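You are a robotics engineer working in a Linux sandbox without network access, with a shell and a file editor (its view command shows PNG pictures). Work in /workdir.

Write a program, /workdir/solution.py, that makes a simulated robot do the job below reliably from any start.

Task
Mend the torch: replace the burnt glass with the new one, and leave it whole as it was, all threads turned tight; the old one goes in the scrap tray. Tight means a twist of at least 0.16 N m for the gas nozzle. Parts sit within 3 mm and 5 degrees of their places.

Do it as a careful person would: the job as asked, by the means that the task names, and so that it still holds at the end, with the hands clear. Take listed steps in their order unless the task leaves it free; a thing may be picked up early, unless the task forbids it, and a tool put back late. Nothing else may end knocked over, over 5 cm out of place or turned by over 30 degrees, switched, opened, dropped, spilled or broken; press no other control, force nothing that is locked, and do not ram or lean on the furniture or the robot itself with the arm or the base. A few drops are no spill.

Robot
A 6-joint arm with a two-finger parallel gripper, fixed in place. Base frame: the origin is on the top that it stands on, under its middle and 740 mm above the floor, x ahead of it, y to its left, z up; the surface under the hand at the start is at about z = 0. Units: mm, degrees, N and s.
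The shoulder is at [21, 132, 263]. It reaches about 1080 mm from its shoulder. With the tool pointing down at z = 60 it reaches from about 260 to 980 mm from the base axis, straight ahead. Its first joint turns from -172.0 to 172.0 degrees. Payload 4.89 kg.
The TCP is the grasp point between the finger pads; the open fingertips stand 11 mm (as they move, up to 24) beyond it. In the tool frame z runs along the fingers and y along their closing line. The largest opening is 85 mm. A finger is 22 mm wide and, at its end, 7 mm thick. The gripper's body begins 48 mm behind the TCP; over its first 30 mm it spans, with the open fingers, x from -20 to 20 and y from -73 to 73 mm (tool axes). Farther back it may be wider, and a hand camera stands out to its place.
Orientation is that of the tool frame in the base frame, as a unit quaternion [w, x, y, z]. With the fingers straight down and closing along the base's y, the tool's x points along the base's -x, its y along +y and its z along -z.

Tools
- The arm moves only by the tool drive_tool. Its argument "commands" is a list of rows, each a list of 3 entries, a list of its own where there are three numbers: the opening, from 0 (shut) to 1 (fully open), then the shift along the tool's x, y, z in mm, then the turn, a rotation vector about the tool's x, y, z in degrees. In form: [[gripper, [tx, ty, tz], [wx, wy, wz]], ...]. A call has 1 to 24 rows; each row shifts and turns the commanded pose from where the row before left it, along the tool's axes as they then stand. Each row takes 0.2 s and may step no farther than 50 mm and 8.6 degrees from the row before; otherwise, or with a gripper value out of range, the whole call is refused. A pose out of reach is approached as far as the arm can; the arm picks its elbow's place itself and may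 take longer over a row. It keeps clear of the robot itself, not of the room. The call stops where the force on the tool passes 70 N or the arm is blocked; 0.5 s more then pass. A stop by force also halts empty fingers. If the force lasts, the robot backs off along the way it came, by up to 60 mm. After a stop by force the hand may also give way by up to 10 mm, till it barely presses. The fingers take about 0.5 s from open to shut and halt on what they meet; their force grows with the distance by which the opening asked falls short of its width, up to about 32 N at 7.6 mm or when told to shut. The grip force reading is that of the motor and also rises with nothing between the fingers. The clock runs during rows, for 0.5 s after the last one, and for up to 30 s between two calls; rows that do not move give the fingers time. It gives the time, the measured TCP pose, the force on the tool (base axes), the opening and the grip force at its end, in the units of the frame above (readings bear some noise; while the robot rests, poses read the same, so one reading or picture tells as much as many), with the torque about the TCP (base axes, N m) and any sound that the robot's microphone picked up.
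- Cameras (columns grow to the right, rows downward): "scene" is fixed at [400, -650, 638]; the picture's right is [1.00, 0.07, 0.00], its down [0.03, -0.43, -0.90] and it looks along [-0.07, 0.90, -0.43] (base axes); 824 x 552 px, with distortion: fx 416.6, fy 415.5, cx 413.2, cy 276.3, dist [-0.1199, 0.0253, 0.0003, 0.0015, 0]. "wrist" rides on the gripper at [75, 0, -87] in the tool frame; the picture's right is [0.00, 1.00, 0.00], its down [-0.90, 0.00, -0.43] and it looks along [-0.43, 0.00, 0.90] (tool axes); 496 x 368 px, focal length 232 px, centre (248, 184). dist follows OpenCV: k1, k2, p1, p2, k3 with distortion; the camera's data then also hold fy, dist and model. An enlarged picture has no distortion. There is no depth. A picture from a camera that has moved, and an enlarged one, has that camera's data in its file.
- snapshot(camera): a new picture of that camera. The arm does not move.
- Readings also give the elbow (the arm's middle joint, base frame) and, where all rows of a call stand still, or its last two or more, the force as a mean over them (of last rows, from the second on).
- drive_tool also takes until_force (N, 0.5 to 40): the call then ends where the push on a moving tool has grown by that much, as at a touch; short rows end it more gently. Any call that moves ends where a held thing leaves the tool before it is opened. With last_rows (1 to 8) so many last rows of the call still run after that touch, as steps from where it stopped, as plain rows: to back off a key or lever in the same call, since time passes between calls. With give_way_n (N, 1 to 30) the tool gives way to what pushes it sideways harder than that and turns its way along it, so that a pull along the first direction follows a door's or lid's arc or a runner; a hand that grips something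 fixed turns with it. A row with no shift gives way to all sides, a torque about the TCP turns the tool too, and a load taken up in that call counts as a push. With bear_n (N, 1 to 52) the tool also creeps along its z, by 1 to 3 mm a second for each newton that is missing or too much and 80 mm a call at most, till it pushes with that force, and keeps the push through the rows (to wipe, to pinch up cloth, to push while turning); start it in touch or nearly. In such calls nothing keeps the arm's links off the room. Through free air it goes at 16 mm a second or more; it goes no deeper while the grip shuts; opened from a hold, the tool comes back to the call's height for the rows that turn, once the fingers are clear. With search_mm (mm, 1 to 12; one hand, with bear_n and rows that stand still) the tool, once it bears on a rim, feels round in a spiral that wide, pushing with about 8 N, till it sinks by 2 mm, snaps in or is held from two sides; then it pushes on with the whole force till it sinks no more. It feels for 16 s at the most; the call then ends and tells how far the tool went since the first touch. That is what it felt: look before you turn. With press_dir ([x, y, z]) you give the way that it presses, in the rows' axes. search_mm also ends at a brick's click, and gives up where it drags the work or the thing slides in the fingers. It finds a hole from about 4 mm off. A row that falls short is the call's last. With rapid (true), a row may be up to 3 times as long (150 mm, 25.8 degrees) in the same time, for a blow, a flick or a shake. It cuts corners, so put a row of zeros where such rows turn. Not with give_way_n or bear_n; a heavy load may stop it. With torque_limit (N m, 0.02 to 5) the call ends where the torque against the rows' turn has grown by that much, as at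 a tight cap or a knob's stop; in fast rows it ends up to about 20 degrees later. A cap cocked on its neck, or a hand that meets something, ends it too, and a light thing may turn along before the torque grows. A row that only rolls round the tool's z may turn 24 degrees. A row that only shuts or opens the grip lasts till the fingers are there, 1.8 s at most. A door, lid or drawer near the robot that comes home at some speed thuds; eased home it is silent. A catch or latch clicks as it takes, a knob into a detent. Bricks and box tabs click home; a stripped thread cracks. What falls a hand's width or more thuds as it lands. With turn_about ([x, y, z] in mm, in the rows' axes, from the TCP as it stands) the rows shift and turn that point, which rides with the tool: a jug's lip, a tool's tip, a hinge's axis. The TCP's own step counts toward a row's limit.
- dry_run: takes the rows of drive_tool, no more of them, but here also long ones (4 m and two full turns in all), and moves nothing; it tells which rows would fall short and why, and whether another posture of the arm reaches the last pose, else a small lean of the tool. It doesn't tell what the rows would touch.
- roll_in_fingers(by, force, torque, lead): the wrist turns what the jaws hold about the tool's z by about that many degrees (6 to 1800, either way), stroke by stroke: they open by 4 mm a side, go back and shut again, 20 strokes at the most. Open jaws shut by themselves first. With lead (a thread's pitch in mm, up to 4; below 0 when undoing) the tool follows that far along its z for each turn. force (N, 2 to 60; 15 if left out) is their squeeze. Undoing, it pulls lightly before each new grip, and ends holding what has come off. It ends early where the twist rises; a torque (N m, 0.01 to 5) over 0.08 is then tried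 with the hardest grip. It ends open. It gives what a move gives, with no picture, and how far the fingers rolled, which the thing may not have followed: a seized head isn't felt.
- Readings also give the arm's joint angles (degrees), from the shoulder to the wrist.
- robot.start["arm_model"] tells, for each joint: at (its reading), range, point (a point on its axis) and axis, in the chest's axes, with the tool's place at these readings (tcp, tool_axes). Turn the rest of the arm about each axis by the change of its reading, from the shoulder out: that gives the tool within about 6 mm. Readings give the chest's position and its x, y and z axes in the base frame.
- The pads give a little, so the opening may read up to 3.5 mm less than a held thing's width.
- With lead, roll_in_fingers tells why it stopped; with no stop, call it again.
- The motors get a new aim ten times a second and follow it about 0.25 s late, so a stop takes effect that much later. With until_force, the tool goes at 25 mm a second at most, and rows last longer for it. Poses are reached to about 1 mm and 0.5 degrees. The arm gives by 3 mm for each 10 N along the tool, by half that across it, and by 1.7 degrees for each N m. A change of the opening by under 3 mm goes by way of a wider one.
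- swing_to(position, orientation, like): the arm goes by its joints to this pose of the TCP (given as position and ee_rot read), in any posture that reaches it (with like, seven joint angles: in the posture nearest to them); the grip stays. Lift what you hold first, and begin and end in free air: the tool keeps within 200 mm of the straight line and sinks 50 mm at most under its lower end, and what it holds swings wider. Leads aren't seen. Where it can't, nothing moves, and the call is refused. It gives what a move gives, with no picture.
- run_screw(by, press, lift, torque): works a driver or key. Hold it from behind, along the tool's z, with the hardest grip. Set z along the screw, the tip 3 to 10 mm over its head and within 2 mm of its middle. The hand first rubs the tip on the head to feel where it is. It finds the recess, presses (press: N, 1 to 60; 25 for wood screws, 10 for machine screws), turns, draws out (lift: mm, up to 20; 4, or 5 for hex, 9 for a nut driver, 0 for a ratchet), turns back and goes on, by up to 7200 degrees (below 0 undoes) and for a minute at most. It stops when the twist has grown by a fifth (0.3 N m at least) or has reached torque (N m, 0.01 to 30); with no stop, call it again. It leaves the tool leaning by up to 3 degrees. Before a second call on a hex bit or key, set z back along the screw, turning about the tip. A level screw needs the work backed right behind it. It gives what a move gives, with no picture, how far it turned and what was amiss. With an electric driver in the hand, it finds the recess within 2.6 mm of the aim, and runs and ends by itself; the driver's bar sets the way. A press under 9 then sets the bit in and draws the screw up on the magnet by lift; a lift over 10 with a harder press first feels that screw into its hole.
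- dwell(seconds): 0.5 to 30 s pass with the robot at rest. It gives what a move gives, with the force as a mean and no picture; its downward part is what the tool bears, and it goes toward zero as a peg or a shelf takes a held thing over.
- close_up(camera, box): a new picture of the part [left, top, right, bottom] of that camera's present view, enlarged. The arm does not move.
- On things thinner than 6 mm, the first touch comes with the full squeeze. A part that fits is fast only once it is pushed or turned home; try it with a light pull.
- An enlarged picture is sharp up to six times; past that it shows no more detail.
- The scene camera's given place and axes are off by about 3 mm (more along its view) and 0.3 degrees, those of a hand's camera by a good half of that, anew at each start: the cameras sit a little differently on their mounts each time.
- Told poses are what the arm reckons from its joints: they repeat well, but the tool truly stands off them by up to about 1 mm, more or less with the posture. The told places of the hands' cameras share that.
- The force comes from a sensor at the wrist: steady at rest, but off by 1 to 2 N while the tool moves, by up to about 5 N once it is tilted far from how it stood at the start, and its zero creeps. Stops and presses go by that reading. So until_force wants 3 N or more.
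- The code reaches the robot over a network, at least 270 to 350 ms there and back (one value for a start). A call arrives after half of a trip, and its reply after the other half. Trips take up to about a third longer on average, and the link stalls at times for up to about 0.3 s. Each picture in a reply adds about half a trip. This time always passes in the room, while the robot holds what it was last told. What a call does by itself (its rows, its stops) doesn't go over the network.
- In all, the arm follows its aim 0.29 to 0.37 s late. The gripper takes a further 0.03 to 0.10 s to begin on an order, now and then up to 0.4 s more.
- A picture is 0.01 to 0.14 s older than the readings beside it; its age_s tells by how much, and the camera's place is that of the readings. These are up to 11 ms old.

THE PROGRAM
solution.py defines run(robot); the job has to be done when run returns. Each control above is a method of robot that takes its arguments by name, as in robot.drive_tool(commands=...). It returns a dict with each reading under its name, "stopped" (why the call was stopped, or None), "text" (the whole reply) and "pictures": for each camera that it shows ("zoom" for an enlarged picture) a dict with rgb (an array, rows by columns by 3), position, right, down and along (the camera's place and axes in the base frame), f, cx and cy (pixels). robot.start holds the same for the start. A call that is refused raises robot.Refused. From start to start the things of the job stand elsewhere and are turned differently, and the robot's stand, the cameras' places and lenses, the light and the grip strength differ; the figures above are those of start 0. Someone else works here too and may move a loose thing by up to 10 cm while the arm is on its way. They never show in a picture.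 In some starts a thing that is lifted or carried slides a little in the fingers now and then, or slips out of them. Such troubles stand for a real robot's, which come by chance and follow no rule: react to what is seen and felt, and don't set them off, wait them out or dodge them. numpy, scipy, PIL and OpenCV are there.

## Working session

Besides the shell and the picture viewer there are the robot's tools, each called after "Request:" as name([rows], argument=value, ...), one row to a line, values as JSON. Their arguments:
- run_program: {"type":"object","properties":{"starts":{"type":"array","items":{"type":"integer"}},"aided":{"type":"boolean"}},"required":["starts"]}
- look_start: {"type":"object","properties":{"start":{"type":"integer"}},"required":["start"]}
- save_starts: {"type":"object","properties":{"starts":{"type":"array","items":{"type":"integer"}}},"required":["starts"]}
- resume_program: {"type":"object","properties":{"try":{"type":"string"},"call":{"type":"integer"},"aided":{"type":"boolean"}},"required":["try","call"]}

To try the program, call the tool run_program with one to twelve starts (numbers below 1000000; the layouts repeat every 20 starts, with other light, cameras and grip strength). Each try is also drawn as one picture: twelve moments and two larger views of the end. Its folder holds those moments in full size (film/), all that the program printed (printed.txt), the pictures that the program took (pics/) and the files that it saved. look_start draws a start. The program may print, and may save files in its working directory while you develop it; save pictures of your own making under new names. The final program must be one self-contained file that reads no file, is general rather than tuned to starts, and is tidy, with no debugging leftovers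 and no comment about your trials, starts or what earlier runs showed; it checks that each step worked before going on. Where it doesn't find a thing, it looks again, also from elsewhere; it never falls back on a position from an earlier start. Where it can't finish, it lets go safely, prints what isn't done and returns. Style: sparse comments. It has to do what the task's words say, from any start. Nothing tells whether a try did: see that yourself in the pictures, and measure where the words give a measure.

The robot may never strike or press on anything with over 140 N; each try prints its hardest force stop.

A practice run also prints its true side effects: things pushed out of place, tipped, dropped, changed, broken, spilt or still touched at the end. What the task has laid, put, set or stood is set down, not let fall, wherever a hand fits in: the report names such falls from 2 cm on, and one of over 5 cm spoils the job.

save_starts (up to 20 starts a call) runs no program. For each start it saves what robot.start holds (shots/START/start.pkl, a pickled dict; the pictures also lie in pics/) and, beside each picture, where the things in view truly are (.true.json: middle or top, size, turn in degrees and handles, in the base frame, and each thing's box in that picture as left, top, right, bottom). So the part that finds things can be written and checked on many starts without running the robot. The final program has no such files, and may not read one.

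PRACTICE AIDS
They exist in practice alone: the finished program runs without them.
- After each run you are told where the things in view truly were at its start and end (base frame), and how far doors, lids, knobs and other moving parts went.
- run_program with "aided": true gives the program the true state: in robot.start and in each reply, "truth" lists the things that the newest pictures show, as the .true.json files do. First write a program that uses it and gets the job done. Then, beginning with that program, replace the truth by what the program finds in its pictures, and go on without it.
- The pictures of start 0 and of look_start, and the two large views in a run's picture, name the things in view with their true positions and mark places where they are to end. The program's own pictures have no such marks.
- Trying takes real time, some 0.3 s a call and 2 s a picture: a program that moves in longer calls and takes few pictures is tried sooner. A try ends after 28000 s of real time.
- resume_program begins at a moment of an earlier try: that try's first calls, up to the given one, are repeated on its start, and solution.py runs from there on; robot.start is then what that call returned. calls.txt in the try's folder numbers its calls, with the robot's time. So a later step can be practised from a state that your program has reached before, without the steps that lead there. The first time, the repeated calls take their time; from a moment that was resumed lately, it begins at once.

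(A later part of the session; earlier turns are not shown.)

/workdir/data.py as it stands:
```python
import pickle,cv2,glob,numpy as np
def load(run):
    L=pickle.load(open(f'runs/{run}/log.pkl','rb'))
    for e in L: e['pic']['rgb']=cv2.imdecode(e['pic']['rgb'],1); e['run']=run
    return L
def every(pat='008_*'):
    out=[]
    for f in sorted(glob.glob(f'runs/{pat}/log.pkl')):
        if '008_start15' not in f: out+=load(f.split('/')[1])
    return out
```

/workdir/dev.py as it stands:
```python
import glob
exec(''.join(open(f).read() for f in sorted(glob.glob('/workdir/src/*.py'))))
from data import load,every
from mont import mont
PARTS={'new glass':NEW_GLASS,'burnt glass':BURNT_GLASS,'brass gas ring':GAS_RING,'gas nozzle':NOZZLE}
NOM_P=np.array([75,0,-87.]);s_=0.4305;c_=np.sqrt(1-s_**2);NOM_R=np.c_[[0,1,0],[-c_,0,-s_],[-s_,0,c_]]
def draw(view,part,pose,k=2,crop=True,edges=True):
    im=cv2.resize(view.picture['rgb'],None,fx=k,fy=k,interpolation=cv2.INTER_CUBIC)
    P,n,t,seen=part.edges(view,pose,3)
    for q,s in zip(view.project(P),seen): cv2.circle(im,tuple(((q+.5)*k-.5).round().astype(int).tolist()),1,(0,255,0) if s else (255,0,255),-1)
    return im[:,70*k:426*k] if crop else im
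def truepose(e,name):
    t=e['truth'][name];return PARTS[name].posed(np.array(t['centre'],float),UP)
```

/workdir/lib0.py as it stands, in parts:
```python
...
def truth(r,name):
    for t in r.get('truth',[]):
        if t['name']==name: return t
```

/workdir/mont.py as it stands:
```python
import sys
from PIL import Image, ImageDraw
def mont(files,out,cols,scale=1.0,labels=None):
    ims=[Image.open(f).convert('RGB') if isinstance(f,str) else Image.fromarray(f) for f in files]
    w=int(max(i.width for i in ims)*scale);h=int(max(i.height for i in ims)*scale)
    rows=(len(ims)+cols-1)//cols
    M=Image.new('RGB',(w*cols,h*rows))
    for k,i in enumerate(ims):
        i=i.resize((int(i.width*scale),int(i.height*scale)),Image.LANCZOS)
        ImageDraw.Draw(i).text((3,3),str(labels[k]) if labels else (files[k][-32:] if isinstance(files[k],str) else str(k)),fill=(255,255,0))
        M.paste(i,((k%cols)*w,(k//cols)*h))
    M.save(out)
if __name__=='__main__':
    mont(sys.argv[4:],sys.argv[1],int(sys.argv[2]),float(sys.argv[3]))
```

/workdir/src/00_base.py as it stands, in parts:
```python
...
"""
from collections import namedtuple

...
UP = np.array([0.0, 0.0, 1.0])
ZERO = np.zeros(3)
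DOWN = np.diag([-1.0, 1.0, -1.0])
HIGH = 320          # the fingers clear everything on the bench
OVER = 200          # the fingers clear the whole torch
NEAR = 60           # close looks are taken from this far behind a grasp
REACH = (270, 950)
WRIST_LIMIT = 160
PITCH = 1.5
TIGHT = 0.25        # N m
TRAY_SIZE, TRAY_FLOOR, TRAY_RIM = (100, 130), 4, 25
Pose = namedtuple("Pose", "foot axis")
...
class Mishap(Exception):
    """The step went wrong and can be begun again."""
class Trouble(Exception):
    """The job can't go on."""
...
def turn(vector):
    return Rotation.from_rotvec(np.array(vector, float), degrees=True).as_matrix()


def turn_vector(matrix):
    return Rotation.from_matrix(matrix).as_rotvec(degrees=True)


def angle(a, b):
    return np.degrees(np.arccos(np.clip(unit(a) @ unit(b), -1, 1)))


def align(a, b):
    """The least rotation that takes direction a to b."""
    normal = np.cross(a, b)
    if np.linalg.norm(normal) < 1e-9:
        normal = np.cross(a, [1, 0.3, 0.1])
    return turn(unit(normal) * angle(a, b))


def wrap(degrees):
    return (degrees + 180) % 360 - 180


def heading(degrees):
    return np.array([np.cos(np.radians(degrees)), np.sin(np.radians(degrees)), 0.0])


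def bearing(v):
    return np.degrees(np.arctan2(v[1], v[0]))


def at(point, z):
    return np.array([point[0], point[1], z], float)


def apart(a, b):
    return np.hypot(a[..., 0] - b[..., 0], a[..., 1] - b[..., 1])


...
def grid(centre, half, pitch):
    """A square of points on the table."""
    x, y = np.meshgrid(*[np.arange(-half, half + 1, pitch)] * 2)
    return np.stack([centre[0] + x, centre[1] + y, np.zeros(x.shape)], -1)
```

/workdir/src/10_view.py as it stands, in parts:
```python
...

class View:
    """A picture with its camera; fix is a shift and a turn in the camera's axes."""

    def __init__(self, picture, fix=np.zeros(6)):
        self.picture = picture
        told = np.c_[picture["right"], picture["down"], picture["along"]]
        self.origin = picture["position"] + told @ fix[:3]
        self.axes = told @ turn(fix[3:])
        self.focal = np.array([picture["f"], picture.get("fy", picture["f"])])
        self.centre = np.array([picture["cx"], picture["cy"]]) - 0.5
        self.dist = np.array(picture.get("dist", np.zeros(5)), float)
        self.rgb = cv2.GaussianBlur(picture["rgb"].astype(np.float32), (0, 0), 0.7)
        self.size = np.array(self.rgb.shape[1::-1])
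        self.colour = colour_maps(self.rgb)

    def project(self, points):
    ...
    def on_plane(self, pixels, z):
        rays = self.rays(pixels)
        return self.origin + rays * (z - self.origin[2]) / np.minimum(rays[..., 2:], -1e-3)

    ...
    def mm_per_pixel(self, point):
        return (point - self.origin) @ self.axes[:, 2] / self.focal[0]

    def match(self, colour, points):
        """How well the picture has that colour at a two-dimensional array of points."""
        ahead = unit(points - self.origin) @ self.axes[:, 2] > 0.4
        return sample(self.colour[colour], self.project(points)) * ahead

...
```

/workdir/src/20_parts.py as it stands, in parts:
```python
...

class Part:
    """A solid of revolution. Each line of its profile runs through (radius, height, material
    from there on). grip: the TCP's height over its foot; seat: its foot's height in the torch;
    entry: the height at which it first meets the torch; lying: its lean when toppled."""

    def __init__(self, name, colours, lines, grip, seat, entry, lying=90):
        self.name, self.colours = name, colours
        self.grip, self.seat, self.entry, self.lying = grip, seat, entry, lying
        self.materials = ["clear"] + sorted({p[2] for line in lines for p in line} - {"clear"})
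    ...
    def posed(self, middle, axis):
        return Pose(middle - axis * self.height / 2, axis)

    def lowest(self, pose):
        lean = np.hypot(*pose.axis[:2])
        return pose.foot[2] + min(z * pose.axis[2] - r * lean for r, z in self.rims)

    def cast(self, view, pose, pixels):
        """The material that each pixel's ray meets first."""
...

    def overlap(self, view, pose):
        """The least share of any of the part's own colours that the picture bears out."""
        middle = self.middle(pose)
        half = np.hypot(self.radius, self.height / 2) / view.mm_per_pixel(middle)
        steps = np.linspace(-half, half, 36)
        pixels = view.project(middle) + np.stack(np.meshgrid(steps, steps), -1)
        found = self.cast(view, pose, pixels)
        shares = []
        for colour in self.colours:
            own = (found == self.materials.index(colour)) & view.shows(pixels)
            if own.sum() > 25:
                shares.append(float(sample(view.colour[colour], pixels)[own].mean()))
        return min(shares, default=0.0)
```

```bash
cd /workdir && cat > t8.py <<'E'
from dev import *
D=every()
np.set_printoptions(precision=2,suppress=True,linewidth=200)
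for run in ('008_start9','008_start13','008_start1'):
    print(run)
    for e in [e for e in D if e['run']==run][:20:]:
        p=e['pic'];A=e['R'].T@np.c_[p['right'],p['down'],p['along']]
        if e['tag'] in('over','nozzle near','spot') or 'hand' in e['tag']:print(e['tag'].ljust(20),e['R'].T@(p['position']-e['p']),'world dev',p['position']-e['p']-e['R']@NOM_P, turn_vector(NOM_R.T@A) if e['tag'] in('over','spot') else '', 'yaw',round(bearing(-e['R'][:,0])))
print({k:v for k,v in e['pic'].items() if k!='rgb'})
E
python3 t8.py
```

```text
008_start9
over                 [ 76.61   1.09 -86.76] world dev [ 0.87 -1.74 -0.24] [ 0.02 -0.01  0.05] yaw 151
over                 [ 75.75  -1.27 -87.1 ] world dev [ 0.73 -1.28  0.1 ] [ 0.05 -0.06 -0.04] yaw 60
over                 [ 73.25  -0.79 -86.73] world dev [ 1.14 -1.55 -0.28] [ 0.   -0.06 -0.06] yaw -30
over                 [ 74.37   1.36 -86.79] world dev [ 0.87 -1.21 -0.22] [-0.14  0.06  0.06] yaw -119
nozzle near          [ 74.32   1.36 -87.11] world dev [ 0.85 -1.26  0.12]  yaw -119
nozzle near          [ 73.21  -0.78 -86.92] world dev [ 1.17 -1.57 -0.07]  yaw -30
nozzle near          [ 76.09  -1.4  -87.01] world dev [ 0.68 -1.64  0.01]  yaw 60
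nozzle near          [ 76.71   0.9  -86.92] world dev [ 1.05 -1.62 -0.09]  yaw 150
nozzle hand          [ 74.46  -1.79 -87.05] world dev [ 1.   -1.58  0.06]  yaw 15
gas nozzle hand      [ 74.3   -1.43 -87.16] world dev [ 0.71 -1.43  0.16]  yaw 1
spot                 [ 74.2   -1.53 -87.16] world dev [ 0.81 -1.53  0.16] [ 0.04 -0.08 -0.1 ] yaw 1
brass gas ring hand  [ 74.28  -1.83 -87.65] world dev [ 0.73 -1.82  0.65]  yaw 0
008_start13
over                 [ 73.64  -0.03 -87.07] world dev [-0.25  1.34  0.07] [ 0.02 -0.05  0.11] yaw 102
over                 [ 75.14   1.34 -86.9 ] world dev [-0.41  1.28 -0.1 ] [ 0.01 -0.01 -0.09] yaw 12
over                 [ 76.69  -0.4  -87.18] world dev [-0.73  1.57  0.18] [ 0.04  0.08 -0.  ] yaw -78
over                 [ 74.99  -1.74 -87.05] world dev [-0.37  1.7   0.05] [-0.03  0.   -0.01] yaw -168
nozzle near          [ 74.81  -1.88 -86.85] world dev [-0.57  1.8  -0.15]  yaw -168
nozzle near          [ 76.72  -0.05 -87.1 ] world dev [-0.4   1.68  0.1 ]  yaw -78
nozzle near          [ 75.09   2.   -86.9 ] world dev [-0.5   1.93 -0.1 ]  yaw 12
nozzle near          [ 73.82   0.13 -86.89] world dev [-0.37  1.13 -0.12]  yaw 102
nozzle hand          [ 76.3    0.83 -87.01] world dev [-0.63  1.4   0.01]  yaw -33
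gas nozzle hand      [ 76.37   0.64 -86.96] world dev [-0.53  1.41 -0.04]  yaw -45
spot                 [ 76.3    0.71 -86.96] world dev [-0.43  1.41 -0.04] [-0.02  0.07 -0.03] yaw -45
brass gas ring hand  [ 76.46   0.84 -86.78] world dev [-0.45  1.62 -0.22]  yaw -45
008_start1
over                 [ 74.3   -1.8  -87.09] world dev [0.51 1.86 0.09] [ 0.07 -0.01  0.06] yaw 143
over                 [ 73.41   0.65 -87.37] world dev [0.42 1.67 0.37] [-0.01 -0.08 -0.06] yaw 54
over                 [ 75.67   1.22 -87.24] world dev [0.19 1.38 0.23] [ 0.02  0.16 -0.04] yaw -37
over                 [ 76.46  -0.7  -87.16] world dev [0.3  1.59 0.17] [ 0.09  0.13 -0.  ] yaw -126
nozzle near          [ 76.5   -1.03 -86.8 ] world dev [ 0.06  1.82 -0.2 ]  yaw -126
nozzle near          [ 75.89   1.19 -86.63] world dev [ 0.    1.48 -0.38]  yaw -37
nozzle near          [ 73.93   0.91 -86.94] world dev [-0.1   1.4  -0.07]  yaw 54
nozzle near          [ 74.07  -1.09 -87.1 ] world dev [-0.1   1.43  0.1 ]  yaw 143
nozzle hand          [ 74.45   1.55 -87.12] world dev [0.31 1.62 0.12]  yaw 9
gas nozzle hand      [ 74.86   1.54 -86.9 ] world dev [ 0.29  1.51 -0.1 ]  yaw -6
spot                 [ 74.86   1.54 -86.9 ] world dev [ 0.29  1.51 -0.1 ] [-0.11  0.04 -0.04] yaw -6
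brass gas ring hand  [ 74.62   1.3  -86.69] world dev [ 0.49  1.26 -0.31]  yaw -5
{'position': array([455. ,  94.8, 183.2]), 'right': array([ 0.09,  1.  , -0.01]), 'down': array([ 0.9 , -0.08,  0.43]), 'along': array([ 0.43, -0.05, -0.9 ]), 'f': 1161.4, 'cx': 260.5, 'cy': 231.6, 'age_s': 0.105}
```

```bash
cd /workdir && python3 - <<'E'
p='/workdir/src/10_view.py';s=open(p).read()
a=s.index('class View');b=s.index('        self.focal =')
s=s[:a]+'''def camera_axes(picture):
    return np.c_[picture["right"], picture["down"], picture["along"]]


class View:
    """A picture with the place and axes of its camera."""

    def __init__(self, picture, origin, axes):
        self.origin, self.axes = np.array(origin, float), axes
'''+s[b:]
open(p,'w').write(s)
p='/workdir/src/20_parts.py';s=open(p).read()
s=s.replace('''    def overlap(self''','''    def best_fit(self, view, poses, spread, lean=10.0):
        """The best fit from the given poses and from spread mm round each of them."""
        shifts = [ZERO] + [spread * view.axes @ heading(a) for a in range(0, 360, 60)]
        fits = [self.fit(view, Pose(pose.foot + shift, pose.axis), spread, lean=give)
                for pose in poses for shift in shifts for give in (0.3, lean)]
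        best = max(fits, key=merit)
        return max(best, self.fit(view, best.pose, 1.5, lean=lean), key=lambda fit: merit(fit) + 0.03 * (fit is not best))

    def overlap(self''')
s=s.replace('''class Part:''','''def merit(fit):
    return fit.edges * (1 + fit.area) / 2


class Part:''')
open(p,'w').write(s)
E
cat > src/30_arm.py <<'E'
# ---------------------------------------------------------------- the arm

class Arm:
    """Moves the hand along arcs round the base, minding the range of the wrist."""

    def __init__(self, robot):
        self.robot, self.state, self.opening = robot, robot.start, 1.0
        model = robot.start["arm_model"]
        self.hub = at(model["point"][0], 0)
        self.sideways = (np.array(model["tcp"]) - self.hub) @ model["axis"][1]
        self.aim = self.upright(self.position, self.wrist)

    @property
    def position(self):
        return np.array(self.state["position"], float)

    @property
    def rotation(self):
        return Rotation.from_quat(np.roll(self.state["ee_rot"], -1)).as_matrix()

    @property
    def wrist(self):
        return self.state["joint angles"][-1]

    @property
    def holding(self):
        return self.opening == 0 and self.state["gripper_width"] > 12

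    def swing(self, point):
        """The first joint's angle with the hand over that point."""
        return bearing(point - self.hub) - np.degrees(np.arcsin(self.sideways / apart(point, self.hub)))

    def upright(self, point, wrist=0.0):
        return turn(UP * (self.swing(point) - wrist)) @ DOWN

    def reaches(self, point, margin=0):
        reach = apart(point, self.hub)
        return (reach > REACH[0] + margin) & (reach < REACH[1] - margin)

    def in_reach(self, point, margin=0):
        """The nearest point that the hand reaches."""
        reach = np.clip(apart(point, self.hub), REACH[0] + margin, REACH[1] - margin)
        return at(self.hub + reach * heading(bearing(point - self.hub)), point[2])

    def drive(self, steps, **options):
        """Run (shift, turn) steps in the tool's axes; true if the call was stopped."""
        held = self.holding
        rows = [[self.opening, np.asarray(shift, float).tolist(), np.asarray(spin, float).tolist()]
                for shift, spin in steps]
        self.state = self.robot.drive_tool(commands=rows, **options)
        if held and not self.holding:
            raise Mishap("the part slipped out of the fingers")
        return bool(self.state["stopped"])

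    def grip(self, opening):
        if opening != self.opening:
            self.opening = opening
            self.drive([(ZERO, ZERO)] * 2)

    def plan(self, target, rotation, step):
        ends = []
        for point, frame in ((self.position, self.rotation), (target, rotation)):
            tilt = align(-UP, frame[:, 2])
            ends.append(np.r_[apart(point, self.hub), bearing(point - self.hub), point[2],
                              turn_vector(tilt.T @ frame @ DOWN)[2], turn_vector(tilt)])
        change = ends[1] - ends[0]
        wrist = self.wrist + self.swing(target) - self.swing(self.position) - wrap(change[3])
        change[3] = wrap(change[3]) + 360 * np.sign(wrist) * (abs(wrist) > 180)
        arc = np.radians(change[1]) * max(ends[0][0], ends[1][0])
        count = int(max(np.linalg.norm([change[0], arc, change[2]]) / step,
                        (abs(change[3]) + np.linalg.norm(change[4:])) / 8)) + 1
        poses = [(at(self.hub + q[0] * heading(q[1]), q[2]), turn(q[4:]) @ turn(UP * q[3]) @ DOWN)
                 for q in np.linspace(ends[0], ends[0] + change, count + 1)]
        return [(a.T @ (q - p), turn_vector(a.T @ b)) for (p, a), (q, b) in zip(poses, poses[1:])]

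    def move(self, target, rotation=None, guard=None, step=45):
        """Go to a pose. With a guard (N) it ends at a touch, and then returns true."""
        if rotation is not None:
            self.aim = rotation
        for _ in range(8):
            steps = self.plan(target, self.aim, min(step, 30) if self.holding else step)
            if guard:
                if self.drive(steps[:24], until_force=guard):
                    return True
            elif self.drive((steps + [(ZERO, ZERO)])[:24]):
                raise Mishap("the hand met something")
            if np.linalg.norm(self.position - target) < 5 and len(steps) <= 24:
                return False
        raise Mishap("the hand can't get there")

    def rise(self, z, guard=None, step=45):
        return self.position[2] < z - 5 and self.move(at(self.position, z), guard=guard, step=step)

    def travel(self, target, rotation, height):
        """Up to a clear height, across, and down again."""
        height = max(height, target[2])
        if apart(self.position, target) > 15 or angle(self.rotation[:, 0], rotation[:, 0]) > 15:
            self.rise(height)
            self.move(at(target, height), rotation)
        if np.linalg.norm(self.position - target) > 3 or rotation is not self.aim:
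            self.move(target, rotation)

    def settle(self, target, rotation, point=ZERO):
        """Bring a point of the tool over the target, coming in from one side against the play."""
        self.aim = rotation
        back = rotation.T @ (6 * UP + 2.5 * heading(self.swing(target) + 90))
        for _ in range(4):
            if np.linalg.norm((target - self.position - self.rotation @ point) * [1, 1, 0.2]) < 0.4:
                break
            miss = self.rotation.T @ (target - self.position - rotation @ point)
            self.drive([(miss + back, turn_vector(self.rotation.T @ rotation)), (ZERO, ZERO),
                        (-back / 2, ZERO), (-back / 2, ZERO), (ZERO, ZERO)])

    def roll(self, wrist, step=22.0, lead=0.0, **options):
        """Turn the wrist to that angle, following a thread's lead; true if it was stopped."""
        change = wrist - self.wrist
        count = int(abs(change) / step) + 1
        steps = [(UP * lead * change / count / 360, UP * change / count)] * count
        stopped = any(self.drive(steps[i:i + 24], **options) for i in range(0, count, 24))
        self.aim = align(self.rotation[:, 2], -UP) @ self.rotation
        return stopped


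E
cat > src/40_eyes.py <<'E'
# ---------------------------------------------------------------- the cameras

class Eyes:
    """Takes pictures. The hand camera's place follows from the TCP and its mount."""

    def __init__(self, arm):
        self.arm, self.robot = arm, arm.robot
        self.lens = picture = arm.state["pictures"]["wrist"]
        self.offset = camera_axes(picture).T @ (picture["position"] - arm.position)
        self.facing = arm.rotation.T @ camera_axes(picture)
        self.twist = np.eye(3)

    def view(self, reply, name):
        self.arm.state = reply
        picture = reply["pictures"][name]
        axes = camera_axes(picture) @ self.twist
        return View(picture, self.arm.position + axes @ self.offset, axes)

    def scene(self):
        picture = self.robot.snapshot(camera="scene")["pictures"]["scene"]
        return View(picture, picture["position"], camera_axes(picture))

    def wide(self):
        return self.view(self.robot.snapshot(camera="wrist"), "wrist")

    def close(self, point, radius):
        """An enlarged picture of so many mm round a point."""
        local = (self.arm.rotation @ self.facing).T @ (point - self.arm.position) - self.offset
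        scale = self.lens["f"] / max(local[2], 40)
        size = np.array(self.lens["rgb"].shape[1::-1])
        half = size * np.clip(radius * scale / size[1], 1 / 12, 1 / 2)
        centre = np.clip(local[:2] * scale + [self.lens["cx"], self.lens["cy"]], half, size - half)
        box = np.r_[centre - half, centre + half].round().astype(int).tolist()
        return self.view(self.robot.close_up(camera="wrist", box=box), "zoom")

    def measure(self, part, pose, spread=3.0, lean=10.0):
        """The part's pose from a close picture, or None if it isn't about there."""
        view = self.close(part.middle(pose), 1.6 * part.radius + 2 * spread)
        fit = part.best_fit(view, [pose], spread, lean)
        self.last = view
        return fit.pose if is_good(fit) else None

    def calibrate(self, sightings, z):
        """Correct the mount so that (view, point) sightings of one point, at about that
        height, agree. Returns the point."""
        def misses(x):
            out = [x[:3] / 2.5, x[3:6] / 0.25, [(x[8] - z) / 0.7]]
            for view, point in sightings:
                seen = view.axes.T @ (point - view.origin)
                tcp = view.origin - view.axes @ self.offset
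                due = (view.axes @ turn(x[3:6])).T @ (x[6:] - tcp) - self.offset - x[:3]
                out += [(due[:2] / due[2] - seen[:2] / seen[2]) * seen[2] / 0.2,
                        [(due[2] - seen[2]) * (250 / seen[2]) ** 2]]
            return np.concatenate(out)

        x = least_squares(misses, np.r_[np.zeros(6), sightings[-1][1]], loss="soft_l1").x
        self.offset, self.twist = self.offset + x[:3], self.twist @ turn(x[3:6])
        return x[6:]


def is_good(fit):
    return fit.edges > 0.5 and fit.area > 0.5


def resting_poses(part, point):
    """The ways in which the part can rest on the table, with its middle over that point."""
    axes = [UP, -UP] + [turn(heading(a) * part.lying) @ UP for a in range(0, 360, 30)]
    poses = [part.posed(at(point, 0), axis) for axis in axes]
    return [Pose(pose.foot - UP * part.lowest(pose), pose.axis) for pose in poses]


E
cat > src/50_job.py <<'E'
# ---------------------------------------------------------------- the job

class Job:
    def __init__(self, robot):
        self.arm = Arm(robot)
        self.eyes = Eyes(self.arm)
        self.neck = None        # where the torch's axis meets the table
        self.tray = None
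        self.overviews = []
        self.known = {}         # where each part was last seen or left
        self.seats = {}         # the middle of each seated part, as the camera sees it
        self.held = None        # the part in the fingers and its pose in the tool's axes

    def steps(self):
        return [("finding the torch", self.survey),
                ("finding the scrap tray", self.find_tray),
                ("taking off the gas nozzle", lambda: self.take_off(NOZZLE)),
                ("taking off the gas ring", lambda: self.take_off(GAS_RING)),
                ("putting the burnt glass in the scrap tray", self.scrap),
                ("fitting the new glass", lambda: self.fit_in(NEW_GLASS)),
                ("fitting the gas ring", lambda: self.fit_in(GAS_RING)),
                ("screwing the gas nozzle on", lambda: self.fit_in(NOZZLE))]

    # ------------------------------------------------------------ looking

    def look_from(self, point, height=HIGH, wrist=0.0):
        point = self.arm.in_reach(at(point, height), 20)
        self.arm.travel(point, self.arm.upright(point, wrist), height)
        return self.eyes.wide()

    def sweep(self):
        """Lookouts that between them cover the bench."""
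        hub = self.arm.hub
        points = [hub + r * heading(a) for a in range(-120, 121, 30) for r in (480, 800)]
        start = self.arm.position if self.neck is None else self.neck
        return sorted(points, key=lambda point: apart(point, start))[:18 if self.neck is None else 6]

    def torch_guesses(self):
        """Places at which the scene camera sees copper above black above blue."""
        view = self.eyes.scene()
        points = grid(self.arm.hub, REACH[1], 5)
        score = self.arm.reaches(points).astype(float)
        for colour, heights in (("copper", (121, 129, 137)), ("black", (88, 98, 108))):
            score *= np.mean([view.match(colour, points + UP * z) for z in heights], 0)
        score *= 0.05 + ndimage.uniform_filter(view.match("blue", points + UP * 45), 21)
        for _ in range(3):
            best = points.reshape(-1, 3)[score.argmax()]
            if score.max() > 0:
                yield best
            score[apart(points, best) < 120] = 0

    def pick_out(self, part, view, near):
        """The part's pose, if it is one of the patches of its colour in this view."""
        size = 2 * part.radius
        colours = ("red", "tan") if part is BURNT_GLASS else part.colours[:1]
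        blobs = [blob for colour in colours for blob in view.blobs(colour, part.height / 2)
                 if 0.25 * size < blob.sides[1] < 2.2 * size and self.arm.reaches(blob.centre, -60)]
        for blob in sorted(blobs, key=lambda blob: apart(blob.centre, near))[:5]:
            close = self.eyes.close(blob.centre, 2.2 * size)
            poses = [self.onto(part, pose, close, blob.centre)
                     for pose in resting_poses(part, blob.centre)]
            poses.append(self.onto(part, Pose(at(blob.centre, part.seat), UP), close, blob.centre))
            rough = sorted((part.fit(close, pose, 5) for pose in poses), key=merit)
            fit = part.best_fit(close, [fit.pose for fit in rough[-3:]] + poses[:1], 3)
            if is_good(fit) and self.plausible(part, fit.pose):
                return fit.pose

    @staticmethod
    def onto(part, pose, view, point):
        """The pose shifted along the table till the part's own colour is centred on the point."""
        pixel = view.project(point)
        steps = np.linspace(-1.6, 1.6, 40) * part.radius / view.mm_per_pixel(point)
        z = part.middle(pose)[2]
        pose = part.posed(view.on_plane(pixel, z), pose.axis)
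        pixels = pixel + np.stack(np.meshgrid(steps, steps), -1)
        own = pixels[part.cast(view, pose, pixels) == part.materials.index(part.colours[0])]
        if len(own):
            pose = part.posed(view.on_plane(2 * pixel - (own.min(0) + own.max(0)) / 2, z), pose.axis)
        return pose

    def plausible(self, part, pose):
        low = part.lowest(pose)
        if self.neck is None:
            return abs(low - part.seat) < 12
        return -10 < low < 22 or 0 < low < 125 and apart(pose.foot, self.neck) < 170

    def survey(self):
        self.neck = None
        for lookout in chain(self.torch_guesses(), self.sweep()):
            pose = self.pick_out(NOZZLE, self.look_from(lookout), lookout)
            if pose:
                break
        else:
            raise Trouble("the torch is nowhere to be seen")
        sightings, self.overviews = [], []
        for height, wrists in ((HIGH, (135, 45, -45, -135)), (OVER - 15, (-135, -45, 45, 135))):
            for wrist in wrists:
                self.arm.travel(at(pose.foot, height), self.arm.upright(pose.foot, wrist), height)
                if height == HIGH:
                    self.overviews.append(self.eyes.wide())
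                seen = self.eyes.measure(NOZZLE, Pose(at(pose.foot, NOZZLE.seat), UP), 4, lean=0.3)
                if seen:
                    sightings.append((self.eyes.last, NOZZLE.middle(seen)))
                    pose = pose if len(sightings) > 1 else seen
            if len(sightings) < (3 if height == HIGH else 6):
                raise Mishap("the nozzle isn't seen clearly")
        self.neck = at(self.eyes.calibrate(sightings, NOZZLE.seat + NOZZLE.height / 2), 0)
        for part in (NOZZLE, GAS_RING, BURNT_GLASS):
            self.known[part] = Pose(at(self.neck, part.seat), UP)

    def lookouts(self, colour, sides, near):
        """Places from which to look for a thing with a patch of that colour and size."""
        def patches(views):
            found = [blob.centre for view in views for blob in view.blobs(colour, 10)
                     if sides[0] < blob.sides[1] < sides[1] and self.arm.reaches(blob.centre, -40)
                     and self.surround(view, blob) > 0.25]
            return sorted(found, key=lambda point: apart(point, self.neck if near is None else near))[:8]

        def places():
            yield from patches(self.overviews) if near is None else [near]
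            yield from patches([self.eyes.scene()])
            yield self.neck
            yield from self.sweep()

        visited = []
        for place in places():
            if all(apart(place, other) > 50 for other in visited):
                visited.append(place)
                yield place

    @staticmethod
    def surround(view, blob):
        """How much bare table shows round a patch."""
        return view.match("table", grid(blob.centre, blob.sides[1] / 2 + 55, 6)).mean()

    def in_torch(self, pose):
        return apart(pose.foot, self.neck) < 6 and pose.foot[2] > 70 and angle(pose.axis, UP) < 12

    def find(self, part):
        """Bring the open hand close over the part. Returns its pose."""
        last = self.known.get(part)
        if last and self.in_torch(last):
            pose = self.inspect(part, last, self.arm.upright(self.neck))
            if pose:
                return pose
        near = part.middle(last) if last else None
        for lookout in self.lookouts(part.colours[0], (10, 70), near):
            for _ in range(3):
                view = self.look_from(lookout)
                pose = self.pick_out(part, view, lookout)
                if pose is None:
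                    break
                self.known[part], lookout = pose, part.middle(pose)
                if apart(self.arm.in_reach(lookout, 20), self.arm.position) < 30:
                    pose = self.inspect(part, pose, self.clear_grasp(part, pose, view))
                    if pose:
                        return pose
        raise Trouble(f"the {part.name} is nowhere to be seen")

    def inspect(self, part, pose, rotation):
        self.arm.travel(part.middle(pose) + UP * (part.grip - part.height / 2 + NEAR), rotation, OVER)
        pose = self.eyes.measure(part, pose, 4)
        if pose:
            self.known[part] = pose
        return pose

    def clear_grasp(self, part, pose, view):
        """The turn of the hand that keeps fingers and camera over bare table."""
        if self.in_torch(pose):
            return self.arm.upright(self.neck)
        hand = np.array([(x, side * (part.radius + y), 1 if y < 25 else 0.3) for x in (-14, 0, 14)
                         for side in (-1, 1) for y in (10, 16, 22, 35, 50)]
                        + [(x, y, 0.25) for x in (70, 100, 130) for y in (-25, 0, 25)])

        def cost(wrist):
            points = at(pose.foot, 0) + (hand * [1, 1, 0]) @ self.arm.upright(pose.foot, wrist).T
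            return (1 - view.match("table", points[None])[0]) @ hand[:, 2] + abs(wrist) / 150

        return self.arm.upright(pose.foot, min(range(-150, 151, 15), key=cost))

    def tray_in(self, view):
        hidden = False
        if self.held:
            pixels = np.stack(np.meshgrid(*map(np.arange, view.size)), -1)
            hidden = ndimage.binary_dilation(self.held[0].cast(view, self.held_pose(), pixels), iterations=4)
        for blob in view.blobs("red", TRAY_RIM, hidden):
            if (np.abs(blob.sides - TRAY_SIZE) < 18).all() and self.arm.reaches(blob.centre, -50):
                return blob

    def find_tray(self):
        for lookout in self.lookouts("red", (90, 190), self.tray and self.tray.centre):
            for _ in range(3):
                tray = self.tray_in(self.look_from(lookout, OVER if self.held else HIGH))
                if tray is None:
                    break
                self.tray, lookout = tray, tray.centre
                if apart(self.arm.in_reach(lookout, 20), self.arm.position) < 60:
                    return
        raise Trouble("the scrap tray is nowhere to be seen")

    def free_spots(self, part):
        """Places near the torch with bare table all round, the nearest first."""
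        points = grid(self.neck, 400, 5)
        bare = np.max([view.match("table", points) for view in self.overviews], 0) > 0.5
        room = 5 * ndimage.distance_transform_edt(np.pad(bare, 1))[1:-1, 1:-1]
        for other, pose in self.known.items():
            if other is not part:
                room = np.minimum(room, apart(points, pose.foot) - other.radius)
        cost = apart(points, self.neck) + 4 * np.maximum(85 - room, 0)
        cost[(room < 45) | ~self.arm.reaches(points, 80)] = np.inf
        while np.isfinite(cost.min()):
            spot = points.reshape(-1, 3)[cost.argmin()]
            cost[apart(points, spot) < 70] = np.inf
            yield spot

    # ------------------------------------------------------------ handling

    def held_pose(self):
        pose, rotation = self.held[1], self.arm.rotation
        return Pose(self.arm.position + rotation @ pose.foot, rotation @ pose.axis)

    def note_held(self, part, pose):
        rotation = self.arm.rotation
        self.held = part, Pose(rotation.T @ (pose.foot - self.arm.position), rotation.T @ pose.axis)

    def check_held(self):
        """Measure how the part sits in the fingers; it may have slid."""
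        part, due = self.held[0], self.held_pose()
        view = self.eyes.close(part.middle(due), 1.6 * part.radius + 6)
        fit = part.best_fit(view, [due], 2.5)
        if merit(fit) < 0.6:
            across, middle = self.arm.rotation[:, 1], part.middle(due)
            poses = [part.posed(middle - UP * drop, turn(across * lean) @ due.axis)
                     for drop in (0, 7) for lean in (-40, -20, 0, 20, 40)]
            fit = max(fit, part.best_fit(view, poses, 3.5), key=merit)
        if is_good(fit):
            self.note_held(part, fit.pose)
        return is_good(fit)

    def hand_for(self, foot, rotation):
        """The pose of the hand, near that rotation, that stands the held part on foot."""
        pose = self.held[1]
        if angle(rotation @ pose.axis, UP) > 1.5:
            rotation = align(rotation @ pose.axis, UP) @ rotation
        return foot - rotation @ pose.foot, rotation

    def clear_height(self):
        """The height of the hand at which the held part passes over the torch."""
        part, pose = self.held
        return part.entry + 24 + np.linalg.norm(pose.foot)

    def grasp(self, part, pose):
        """Close the fingers on the part, from just over it."""
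        arm = self.arm
        seated = self.in_torch(pose)
        axis = UP if seated or angle(pose.axis, UP) < 5 else pose.axis
        rotation = align(arm.aim[:, 2], -axis) @ arm.aim
        target = part.middle(pose) + axis * (part.grip - part.height / 2)
        if seated:
            target = at(self.neck, target[2])
        arm.grip(part.opening)
        arm.move(target + axis * (8 + 24), rotation)
        if arm.move(target, guard=6, step=5):
            raise Mishap(f"a finger met something beside the {part.name}")
        pose = self.eyes.measure(part, pose)
        if pose is None or np.linalg.norm(part.middle(pose) - part.middle(self.known[part])) > 5:
            raise Mishap(f"the {part.name} isn't between the fingers")
        arm.grip(0)
        if abs(arm.state["gripper_width"] - 2 * part.radius) > 4:
            raise Mishap(f"the fingers missed the {part.name}")
        self.note_held(part, pose)
        self.known[part] = pose
        return pose

    def take(self, part):
        """Pick the part up from wherever it is."""
        arm = self.arm
        pose = self.find(part)
        if angle(pose.axis, UP) > 35:
            raise Trouble(f"the {part.name} has toppled")
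        if self.in_torch(pose):
            self.seats.setdefault(part, part.middle(pose))
        pose = self.grasp(part, pose)
        if self.in_torch(pose):
            if part is NOZZLE:
                self.unscrew()
            if arm.rise(arm.position[2] + part.entry + 6 - self.held_pose().foot[2], guard=10):
                raise Mishap(f"the {part.name} catches in the torch")
        arm.rise(self.clear_height())

    def let_go(self):
        part = self.held[0]
        self.known[part] = self.held_pose()
        self.arm.grip(part.opening)
        self.held = None

    def set_down(self, foot):
        """Stand the held part on a surface at that point; false if something is in the way."""
        arm = self.arm
        self.check_held()
        target, rotation = self.hand_for(foot, arm.aim)
        if not arm.move(target + UP * 35, rotation) and not arm.move(target + UP * 7, guard=5):
            arm.move(target - UP * 6, guard=4, step=1.5)
        if arm.position[2] > target[2] + 5:
            arm.rise(self.clear_height())
            return False
        self.let_go()
        arm.rise(arm.position[2] + NEAR)
        return True

    def park(self):
        """Stand the held part on a free piece of table."""
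        arm, part = self.arm, self.held[0]
        for spot in islice(self.free_spots(part), 6):
            height = self.clear_height()
            arm.travel(at(spot, height), arm.upright(spot), height)
            view = self.eyes.wide()
            points = grid(spot, part.radius + 12, 3)
            shown = part.cast(view, self.held_pose(), view.project(points)) == 0
            taken = sum(view.match(colour, points) for colour in ("red", "brass", "copper", "pale"))
            if (ndimage.binary_erosion(shown, iterations=2) & (taken > 0.5)).sum() < 12 and self.set_down(spot):
                return
        raise Trouble(f"there is no free place for the {part.name}")

    def take_off(self, part):
        self.take(part)
        self.park()

    def scrap(self):
        self.take(BURNT_GLASS)
        self.find_tray()
        spot = self.arm.in_reach(at(self.tray.centre, TRAY_FLOOR), 10)
        self.arm.travel(at(spot, 120), self.arm.upright(spot), self.clear_height())
        if not self.set_down(spot):
            self.park()
            raise Mishap("something is in the way in the tray")

    def insert(self, part):
        """Lower the held part into its seat; true if it went all the way."""
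        arm = self.arm
        seat = Pose(at(self.neck, part.seat + (4.7 if part is NOZZLE else 0)), UP)
        target, rotation = self.hand_for(seat.foot, arm.upright(self.neck))
        above = part.entry + 7 - part.seat
        arm.move(target + UP * above, rotation)
        self.check_held()
        target, rotation = self.hand_for(seat.foot, arm.upright(self.neck))
        arm.settle(seat.foot + UP * above, rotation, self.held[1].foot)
        if part is NOZZLE:
            arm.move(at(arm.position, target[2] + 9), guard=4, step=3)
        arm.move(at(arm.position, target[2] - 4), guard=4, step=1)
        if arm.position[2] > target[2] + 2:
            arm.drive([(ZERO, ZERO)] * 8, bear_n=6, search_mm=3.5)
            self.check_held()
            return self.held_pose().foot[2] < seat.foot[2] + 2.5
        return True

    def fit_in(self, part):
        arm = self.arm
        self.take(part)
        arm.travel(at(self.neck, self.clear_height()), arm.upright(self.neck), self.clear_height())
        for _ in range(3):
            self.check_held()
            if self.insert(part):
                break
            if arm.rise(self.clear_height(), guard=10):
                raise Mishap(f"the {part.name} catches in the torch")
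        else:
            self.park()
            raise Mishap(f"the {part.name} doesn't go in")
        if part is NOZZLE:
            self.screw_on()
        self.let_go()
        pose = self.inspect(part, Pose(at(self.neck, part.seat), UP), arm.upright(self.neck))
        due = self.seats.get(BURNT_GLASS if part is NEW_GLASS else part)
        if pose is None or np.linalg.norm(part.middle(pose) - due) > 2.5 or angle(pose.axis, UP) > 4:
            raise Mishap(f"the {part.name} doesn't sit in its place")

    # ------------------------------------------------------------ the thread

    def regrip(self, foot, wrist):
        """Take hold of the nozzle anew, with the wrist at that angle."""
        arm = self.arm
        arm.grip(NOZZLE.opening)
        arm.roll(wrist)
        arm.settle(at(self.neck, foot + NOZZLE.grip), arm.aim)
        arm.grip(0)
        if abs(arm.state["gripper_width"] - 2 * NOZZLE.radius) > 3:
            raise Mishap("the fingers missed the gas nozzle")
        self.note_held(NOZZLE, Pose(at(arm.position, foot), UP))

    def unscrew(self):
        arm, foot = self.arm, self.held_pose().foot[2]
        for _ in range(8):
            start = arm.wrist
            arm.roll(-WRIST_LIMIT, lead=PITCH, torque_limit=0.9)
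            foot += PITCH * (start - arm.wrist) / 360
            if not arm.move(arm.position + UP * 8, guard=6, step=2):
                return
            self.regrip(min(foot, NOZZLE.seat + 5), WRIST_LIMIT)
        raise Trouble("the gas nozzle doesn't come off")

    def screw_on(self):
        """Quick strokes till the twist rises, then a slow one from a fresh grip till tight."""
        arm, foot = self.arm, self.held_pose().foot[2]
        for _ in range(9):
            start = arm.wrist
            snug = arm.roll(WRIST_LIMIT, step=9, lead=PITCH, torque_limit=0.07)
            foot = max(foot - PITCH * (arm.wrist - start) / 360, NOZZLE.seat)
            self.regrip(foot, -20 if snug else -WRIST_LIMIT)
            if snug and arm.roll(arm.wrist + 34, step=1.5, lead=PITCH, torque_limit=TIGHT):
                return
        raise Mishap("the gas nozzle doesn't get tight")

    def free_hand(self):
        """Leave whatever is held where it can stay, and lift the open hand clear."""
        arm = self.arm
        if self.held and arm.holding and not self.in_torch(self.held_pose()):
            self.park()
        if self.held:
            self.let_go()
        arm.grip(max(arm.opening, NOZZLE.opening))
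        arm.rise(OVER)


def run(robot):
    job = Job(robot)
    steps = job.steps()
    setbacks = 0
    try:
        while steps:
            try:
                if setbacks:
                    job.free_hand()
                steps[0][1]()
                steps, setbacks = steps[1:], 0
            except Mishap as mishap:
                print(f"While {steps[0][0]}: {mishap}.")
                setbacks += 1
                if setbacks > 5:
                    raise Trouble("it failed too often") from mishap
        job.arm.rise(HIGH)
        print("The torch is mended.")
    except (Trouble, robot.Refused) as trouble:
        print(f"Stopped: {trouble}. Not done: {', '.join(name for name, _ in steps)}.")
        job.free_hand()
E
sed -i 's/^from collections import namedtuple/from collections import namedtuple\nfrom itertools import chain, islice/' src/00_base.py
cat > devtail.py <<'E'


# ---- dev logging
import pickle as _pk, time as _t, traceback as _tb
np.set_printoptions(precision=2, suppress=True, linewidth=220)
_LOG, _F = [], []
def _w(*a):
    if not _F: _F.append(open('log.txt', 'w', buffering=1))
    print(*a, file=_F[0])
class _Robot:
    def __init__(s, r): s.r = r; s.start = r.start; s.Refused = r.Refused; s.n = 0; s.truth = {}; s.note(r.start)
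    def note(s, r):
        for t in r.get('truth', []): s.truth[t['name']] = t
    def __getattr__(s, name):
        f = getattr(s.r, name)
        def call(**k):
            import sys
            st = [x.name for x in _tb.extract_stack()[:-1] if x.name not in ('run', '_run', '<lambda>', 'drive', 'g', '<module>', '<genexpr>')][-4:]
            r = f(**k); s.n += 1; s.note(r)
            o = {a: b for a, b in k.items() if a != 'commands'}
            ex = {a: b for a, b in r.items() if a not in ('stopped','text','time','position','ee_rot','wrist_force','wrist_torque','gripper_width','grip_force','joint angles','elbow','chest position','chest axes','truth','pictures','mean force') and 'joints allow' not in a}
            if name in ('snapshot', 'close_up'):
                _w(s.n, r.get('time'), name, k.get('camera'), '/'.join(st))
            else:
                _w(s.n, r.get('time'), '/'.join(st), len(k.get('commands', [])), o or '', r.get('position'), 'j7', r.get('joint angles', [0])[-1], 'F', r.get('wrist_force'), 'Tz', r.get('wrist_torque', [0])[-1], 'w', r.get('gripper_width'), str(ex)[:200] if ex else '', ('STOP ' + r['stopped'][:70]) if r.get('stopped') else '')
            return r
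        return call
_vi = View.__init__
def _init(s, picture, origin, axes):
    _vi(s, picture, origin, axes); s.picture = picture; s.k = len(_LOG)
    pic = dict(picture); pic['rgb'] = cv2.imencode('.png', pic['rgb'])[1]
    _LOG.append(dict(pic=pic, origin=s.origin, axes=axes, fits=[], n=_R[0].n, truth=dict(_R[0].truth), tag='/'.join([x.name for x in _tb.extract_stack()[:-3]][-3:])))
View.__init__ = _init
_bf = Part.best_fit
def _best(s, view, *a, **k):
    f = _bf(s, view, *a, **k); _LOG[view.k]['fits'].append((s.name, tuple(f.pose), f.edges, f.area))
    t = _R[0].truth.get(s.name)
    _w('    fit', view.k, s.name, s.middle(f.pose), 'lean %.1f e %.2f a %.2f' % (angle(f.pose.axis, UP), f.edges, f.area), (t['centre'], t['tilt']) if t else '')
    return f
Part.best_fit = _best
_cal = Eyes.calibrate
def _c(s, *a):
    o = s.offset; p = _cal(s, *a); _w('    calib', p, s.offset - o, turn_vector(s.twist)); return p
Eyes.calibrate = _c
_R = []
_run = run
def run(robot):
    _R.append(_Robot(robot)); t0 = _t.time()
    try: _run(_R[0])
    except Exception: print(_tb.format_exc()[-900:])
    finally:
        _pk.dump(_LOG, open('log.pkl', 'wb')); print('calls', _R[0].n, 'pics', len(_LOG), 'real %.0f' % (_t.time() - t0))
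E
cat > build.sh <<'E'
#!/bin/sh
cd /workdir
cat src/*.py > solution.py
[ "$1" = final ] || cat devtail.py $2 >> solution.py
python3 -m py_compile solution.py && wc -l solution.py
E
chmod +x build.sh; ./build.sh dev
cat > t9.py <<'E'
import glob,pickle,json,time
exec(''.join(open(f).read() for f in sorted(glob.glob('/workdir/src/*.py'))))
class R:
    def __init__(s,k): s.start=pickle.load(open(f'shots/{k}/start.pkl','rb'))
    def snapshot(s,camera): return s.start
for k in range(20):
    j=Job(R(k));T={t['name']:t for t in json.load(open(f'shots/{k}/pics/000_scene.true.json'))['things']}
    t=time.time();g=list(j.torch_guesses())
    N=np.array(T['gas nozzle']['centre']);j.neck=at(N,0)
    t=time.time()-t
    from itertools import takewhile
    f=lambda c,s,P:[round(apart(p,np.array(P))) for p in takewhile(lambda p:p is not j.neck,j.lookouts(c,s,None))][:5]
    print(k,[round(apart(p,N)) for p in g],round(t,2),'glass',f('red',(10,70),T['new glass']['centre']) if 'new glass' in T else None,'tray',f('red',(90,190),T['scrap']['top']) if 'scrap' in T else None)
E
python3 t9.py
```

```text
1065 solution.py
0 [21, 1426, 880] 0.11 glass [4] tray [5]
1 [7, 257, 160] 0.1 glass [3] tray [10]
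2 [14, 530, 133] 0.1 glass [8] tray [13]
3 [20, 898, 177] 0.1 glass [11] tray [7]
4 [16, 145, 212] 0.11 glass [3] tray [5]
5 [10, 749, 919] 0.11 glass [9] tray [6]
6 [11, 230, 204] 0.11 glass [3] tray [15]
7 [11, 197, 640] 0.11 glass [8] tray [20]
8 [30, 223, 146] 0.11 glass [12] tray [8]
9 [32, 827, 1229] 0.13 glass [9] tray [8]
10 [16, 625, 937] 0.12 glass [6] tray [5]
11 [18, 403, 298] 0.11 glass [1] tray [6]
12 [5, 905, 239] 0.1 glass [6] tray [17]
13 [12, 175, 188] 0.11 glass [6] tray [15]
14 [11, 729, 897] 0.11 glass [7] tray [9]
15 [713, 15, 135] 0.12 glass [12] tray [13]
16 [14, 261, 227] 0.1 glass [8] tray [12]
17 [10, 867, 985] 0.11 glass [3] tray [9]
18 [16, 204, 135] 0.11 glass [5] tray [8]
19 [16, 131, 1371] 0.11 glass [4] tray [2]
```

Request:
run_program(starts=[0,15], aided=true)

```text
start 0: the program ran to its end; ended at 3 s after 3 calls; force stops 0; side effects: none; picture: runs/012_start0/film.png
truly, at the start (base frame, mm): new glass middle [322.0, 162.0, 9.0], turned -28.0 degrees; gas nozzle middle [570.0, 205.0, 116.0], turned 0.0 degrees; scrap top [928.0, 248.0, 4.0], turned -28.0 degrees; leaflet middle [577.0, 426.0, 133.0], turned 0.0 degrees
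truly, at the end (base frame, mm): new glass middle [322.0, 162.0, 9.0], turned -28.0 degrees; gas nozzle middle [570.0, 205.0, 116.0], turned 0.0 degrees; scrap top [928.0, 248.0, 4.0], turned -28.0 degrees; leaflet middle [577.0, 426.0, 133.0], turned 0.0 degrees
tion.py", line 1062, in run
    try: _run(_R[0])
         ~~~~^^^^^^^
  File "solution.py", line 1002, in run
    steps[0][1]()
    ~~~~~~~~~~~^^
  File "solution.py", line 658, in survey
    pose = self.pick_out(NOZZLE, self.look_from(lookout), lookout)
                                 ~~~~~~~~~~~~~~^^^^^^^^^
  File "solution.py", line 597, in look_from
    return self.eyes.wide()
           ~~~~~~~~~~~~~~^^
  File "solution.py", line 521, in wide
    return self.view(self.robot.snapshot(camera="wrist"), "wrist")
           ~~~~~~~~~^^^^^^^^^^^^^^^^^^^^^^^^^^^^^^^^^^^^^^^^^^^^^^
  File "solution.py", line 514, in view
    return View(picture, self.arm.position + axes @ self.offset, axes)
                         ^^^^^^^^^^^^^^^^^
  File "solution.py", line 389, in position
    return np.array(self.state["position"], float)
                    ~~~~~~~~~~^^^^^^^^^^^^
KeyError: 'position'

calls 3 pics 1 real 4

start 15: the program ran to its end; ended at 12 s after 5 calls; force stops 0; side effects: none; picture: runs/012_start15/film.png
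truly, at the start (base frame, mm): new glass middle [278.0, -259.0, 9.0], turned 49.0 degrees; gas nozzle middle [255.0, -570.0, 116.0], turned -90.0 degrees; scrap top [278.0, -924.0, 4.0], turned -91.0 degrees
truly, at the end (base frame, mm): new glass middle [278.0, -259.0, 9.0], turned 49.0 degrees; gas nozzle middle [255.0, -570.0, 116.0], turned -90.0 degrees; scrap top [278.0, -924.0, 4.0], turned -91.0 degrees; swab carton middle [640.0, -80.0, 23.0], turned -83.0 degrees
tion.py", line 1062, in run
    try: _run(_R[0])
         ~~~~^^^^^^^
  File "solution.py", line 1002, in run
    steps[0][1]()
    ~~~~~~~~~~~^^
  File "solution.py", line 658, in survey
    pose = self.pick_out(NOZZLE, self.look_from(lookout), lookout)
                                 ~~~~~~~~~~~~~~^^^^^^^^^
  File "solution.py", line 597, in look_from
    return self.eyes.wide()
           ~~~~~~~~~~~~~~^^
  File "solution.py", line 521, in wide
    return self.view(self.robot.snapshot(camera="wrist"), "wrist")
           ~~~~~~~~~^^^^^^^^^^^^^^^^^^^^^^^^^^^^^^^^^^^^^^^^^^^^^^
  File "solution.py", line 514, in view
    return View(picture, self.arm.position + axes @ self.offset, axes)
                         ^^^^^^^^^^^^^^^^^
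  File "solution.py", line 389, in position
    return np.array(self.state["position"], float)
                    ~~~~~~~~~~^^^^^^^^^^^^
KeyError: 'position'

calls 5 pics 1 real 13
```

```bash
cd /workdir && sed -i '/self.arm.state = reply/d' src/40_eyes.py && wc -l src/* && ./build.sh dev
```

```text
   93 src/00_base.py
   97 src/10_view.py
  163 src/20_parts.py
   21 src/25_shapes.py
  123 src/30_arm.py
   70 src/40_eyes.py
  445 src/50_job.py
 1012 total
1064 solution.py
```

Request:
run_program(starts=[0,15], aided=true)

```text
start 0: the program ran to its end; ended at 111 s after 76 calls; force stops 0; side effects: none; picture: runs/013_start0/film.png
truly, at the start (base frame, mm): new glass middle [322.0, 162.0, 9.0], turned -28.0 degrees; gas nozzle middle [570.0, 205.0, 116.0], turned 0.0 degrees; scrap top [928.0, 248.0, 4.0], turned -28.0 degrees; leaflet middle [577.0, 426.0, 133.0], turned 0.0 degrees
truly, at the end (base frame, mm): new glass middle [322.0, 162.0, 9.0], turned -28.0 degrees; gas nozzle middle [570.0, 205.0, 116.0], turned 0.0 degrees; scrap top [928.0, 248.0, 4.0], turned -28.0 degrees; scrap tray middle [928.0, 248.0, 13.0], turned -28.0 degrees; leaflet middle [577.0, 426.0, 133.0], turned 0.0 degrees
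While finding the scrap tray: the hand can't get there.
While finding the scrap tray: the hand can't get there.
While finding the scrap tray: the hand can't get there.
While finding the scrap tray: the hand can't get there.
While finding the scrap tray: the hand can't get there.
While finding the scrap tray: the hand can't get there.
Stopped: it failed too often. Not done: finding the scrap tray, taking off the gas nozzle, taking off the gas ring, putting the burnt glass in the scrap tray, fitting the new glass, fitting the gas ring, screwing the gas nozzle on.
calls 76 pics 15 real 112

start 15: the program ran to its end; ended at 123 s after 79 calls; force stops 0; side effects: none; picture: runs/013_start15/film.png
truly, at the start (base frame, mm): new glass middle [278.0, -259.0, 9.0], turned 49.0 degrees; gas nozzle middle [255.0, -570.0, 116.0], turned -90.0 degrees; scrap top [278.0, -924.0, 4.0], turned -91.0 degrees
truly, at the end (base frame, mm): gas nozzle middle [255.0, -570.0, 116.0], turned -90.0 degrees; scrap top [278.0, -924.0, 4.0], turned -91.0 degrees; scrap tray middle [278.0, -924.0, 13.0], turned -91.0 degrees
While finding the scrap tray: the hand can't get there.
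While finding the scrap tray: the hand can't get there.
While finding the scrap tray: the hand can't get there.
While finding the scrap tray: the hand can't get there.
While finding the scrap tray: the hand can't get there.
While finding the scrap tray: the hand can't get there.
Stopped: it failed too often. Not done: finding the scrap tray, taking off the gas nozzle, taking off the gas ring, putting the burnt glass in the scrap tray, fitting the new glass, fitting the gas ring, screwing the gas nozzle on.
calls 79 pics 18 real 126
```

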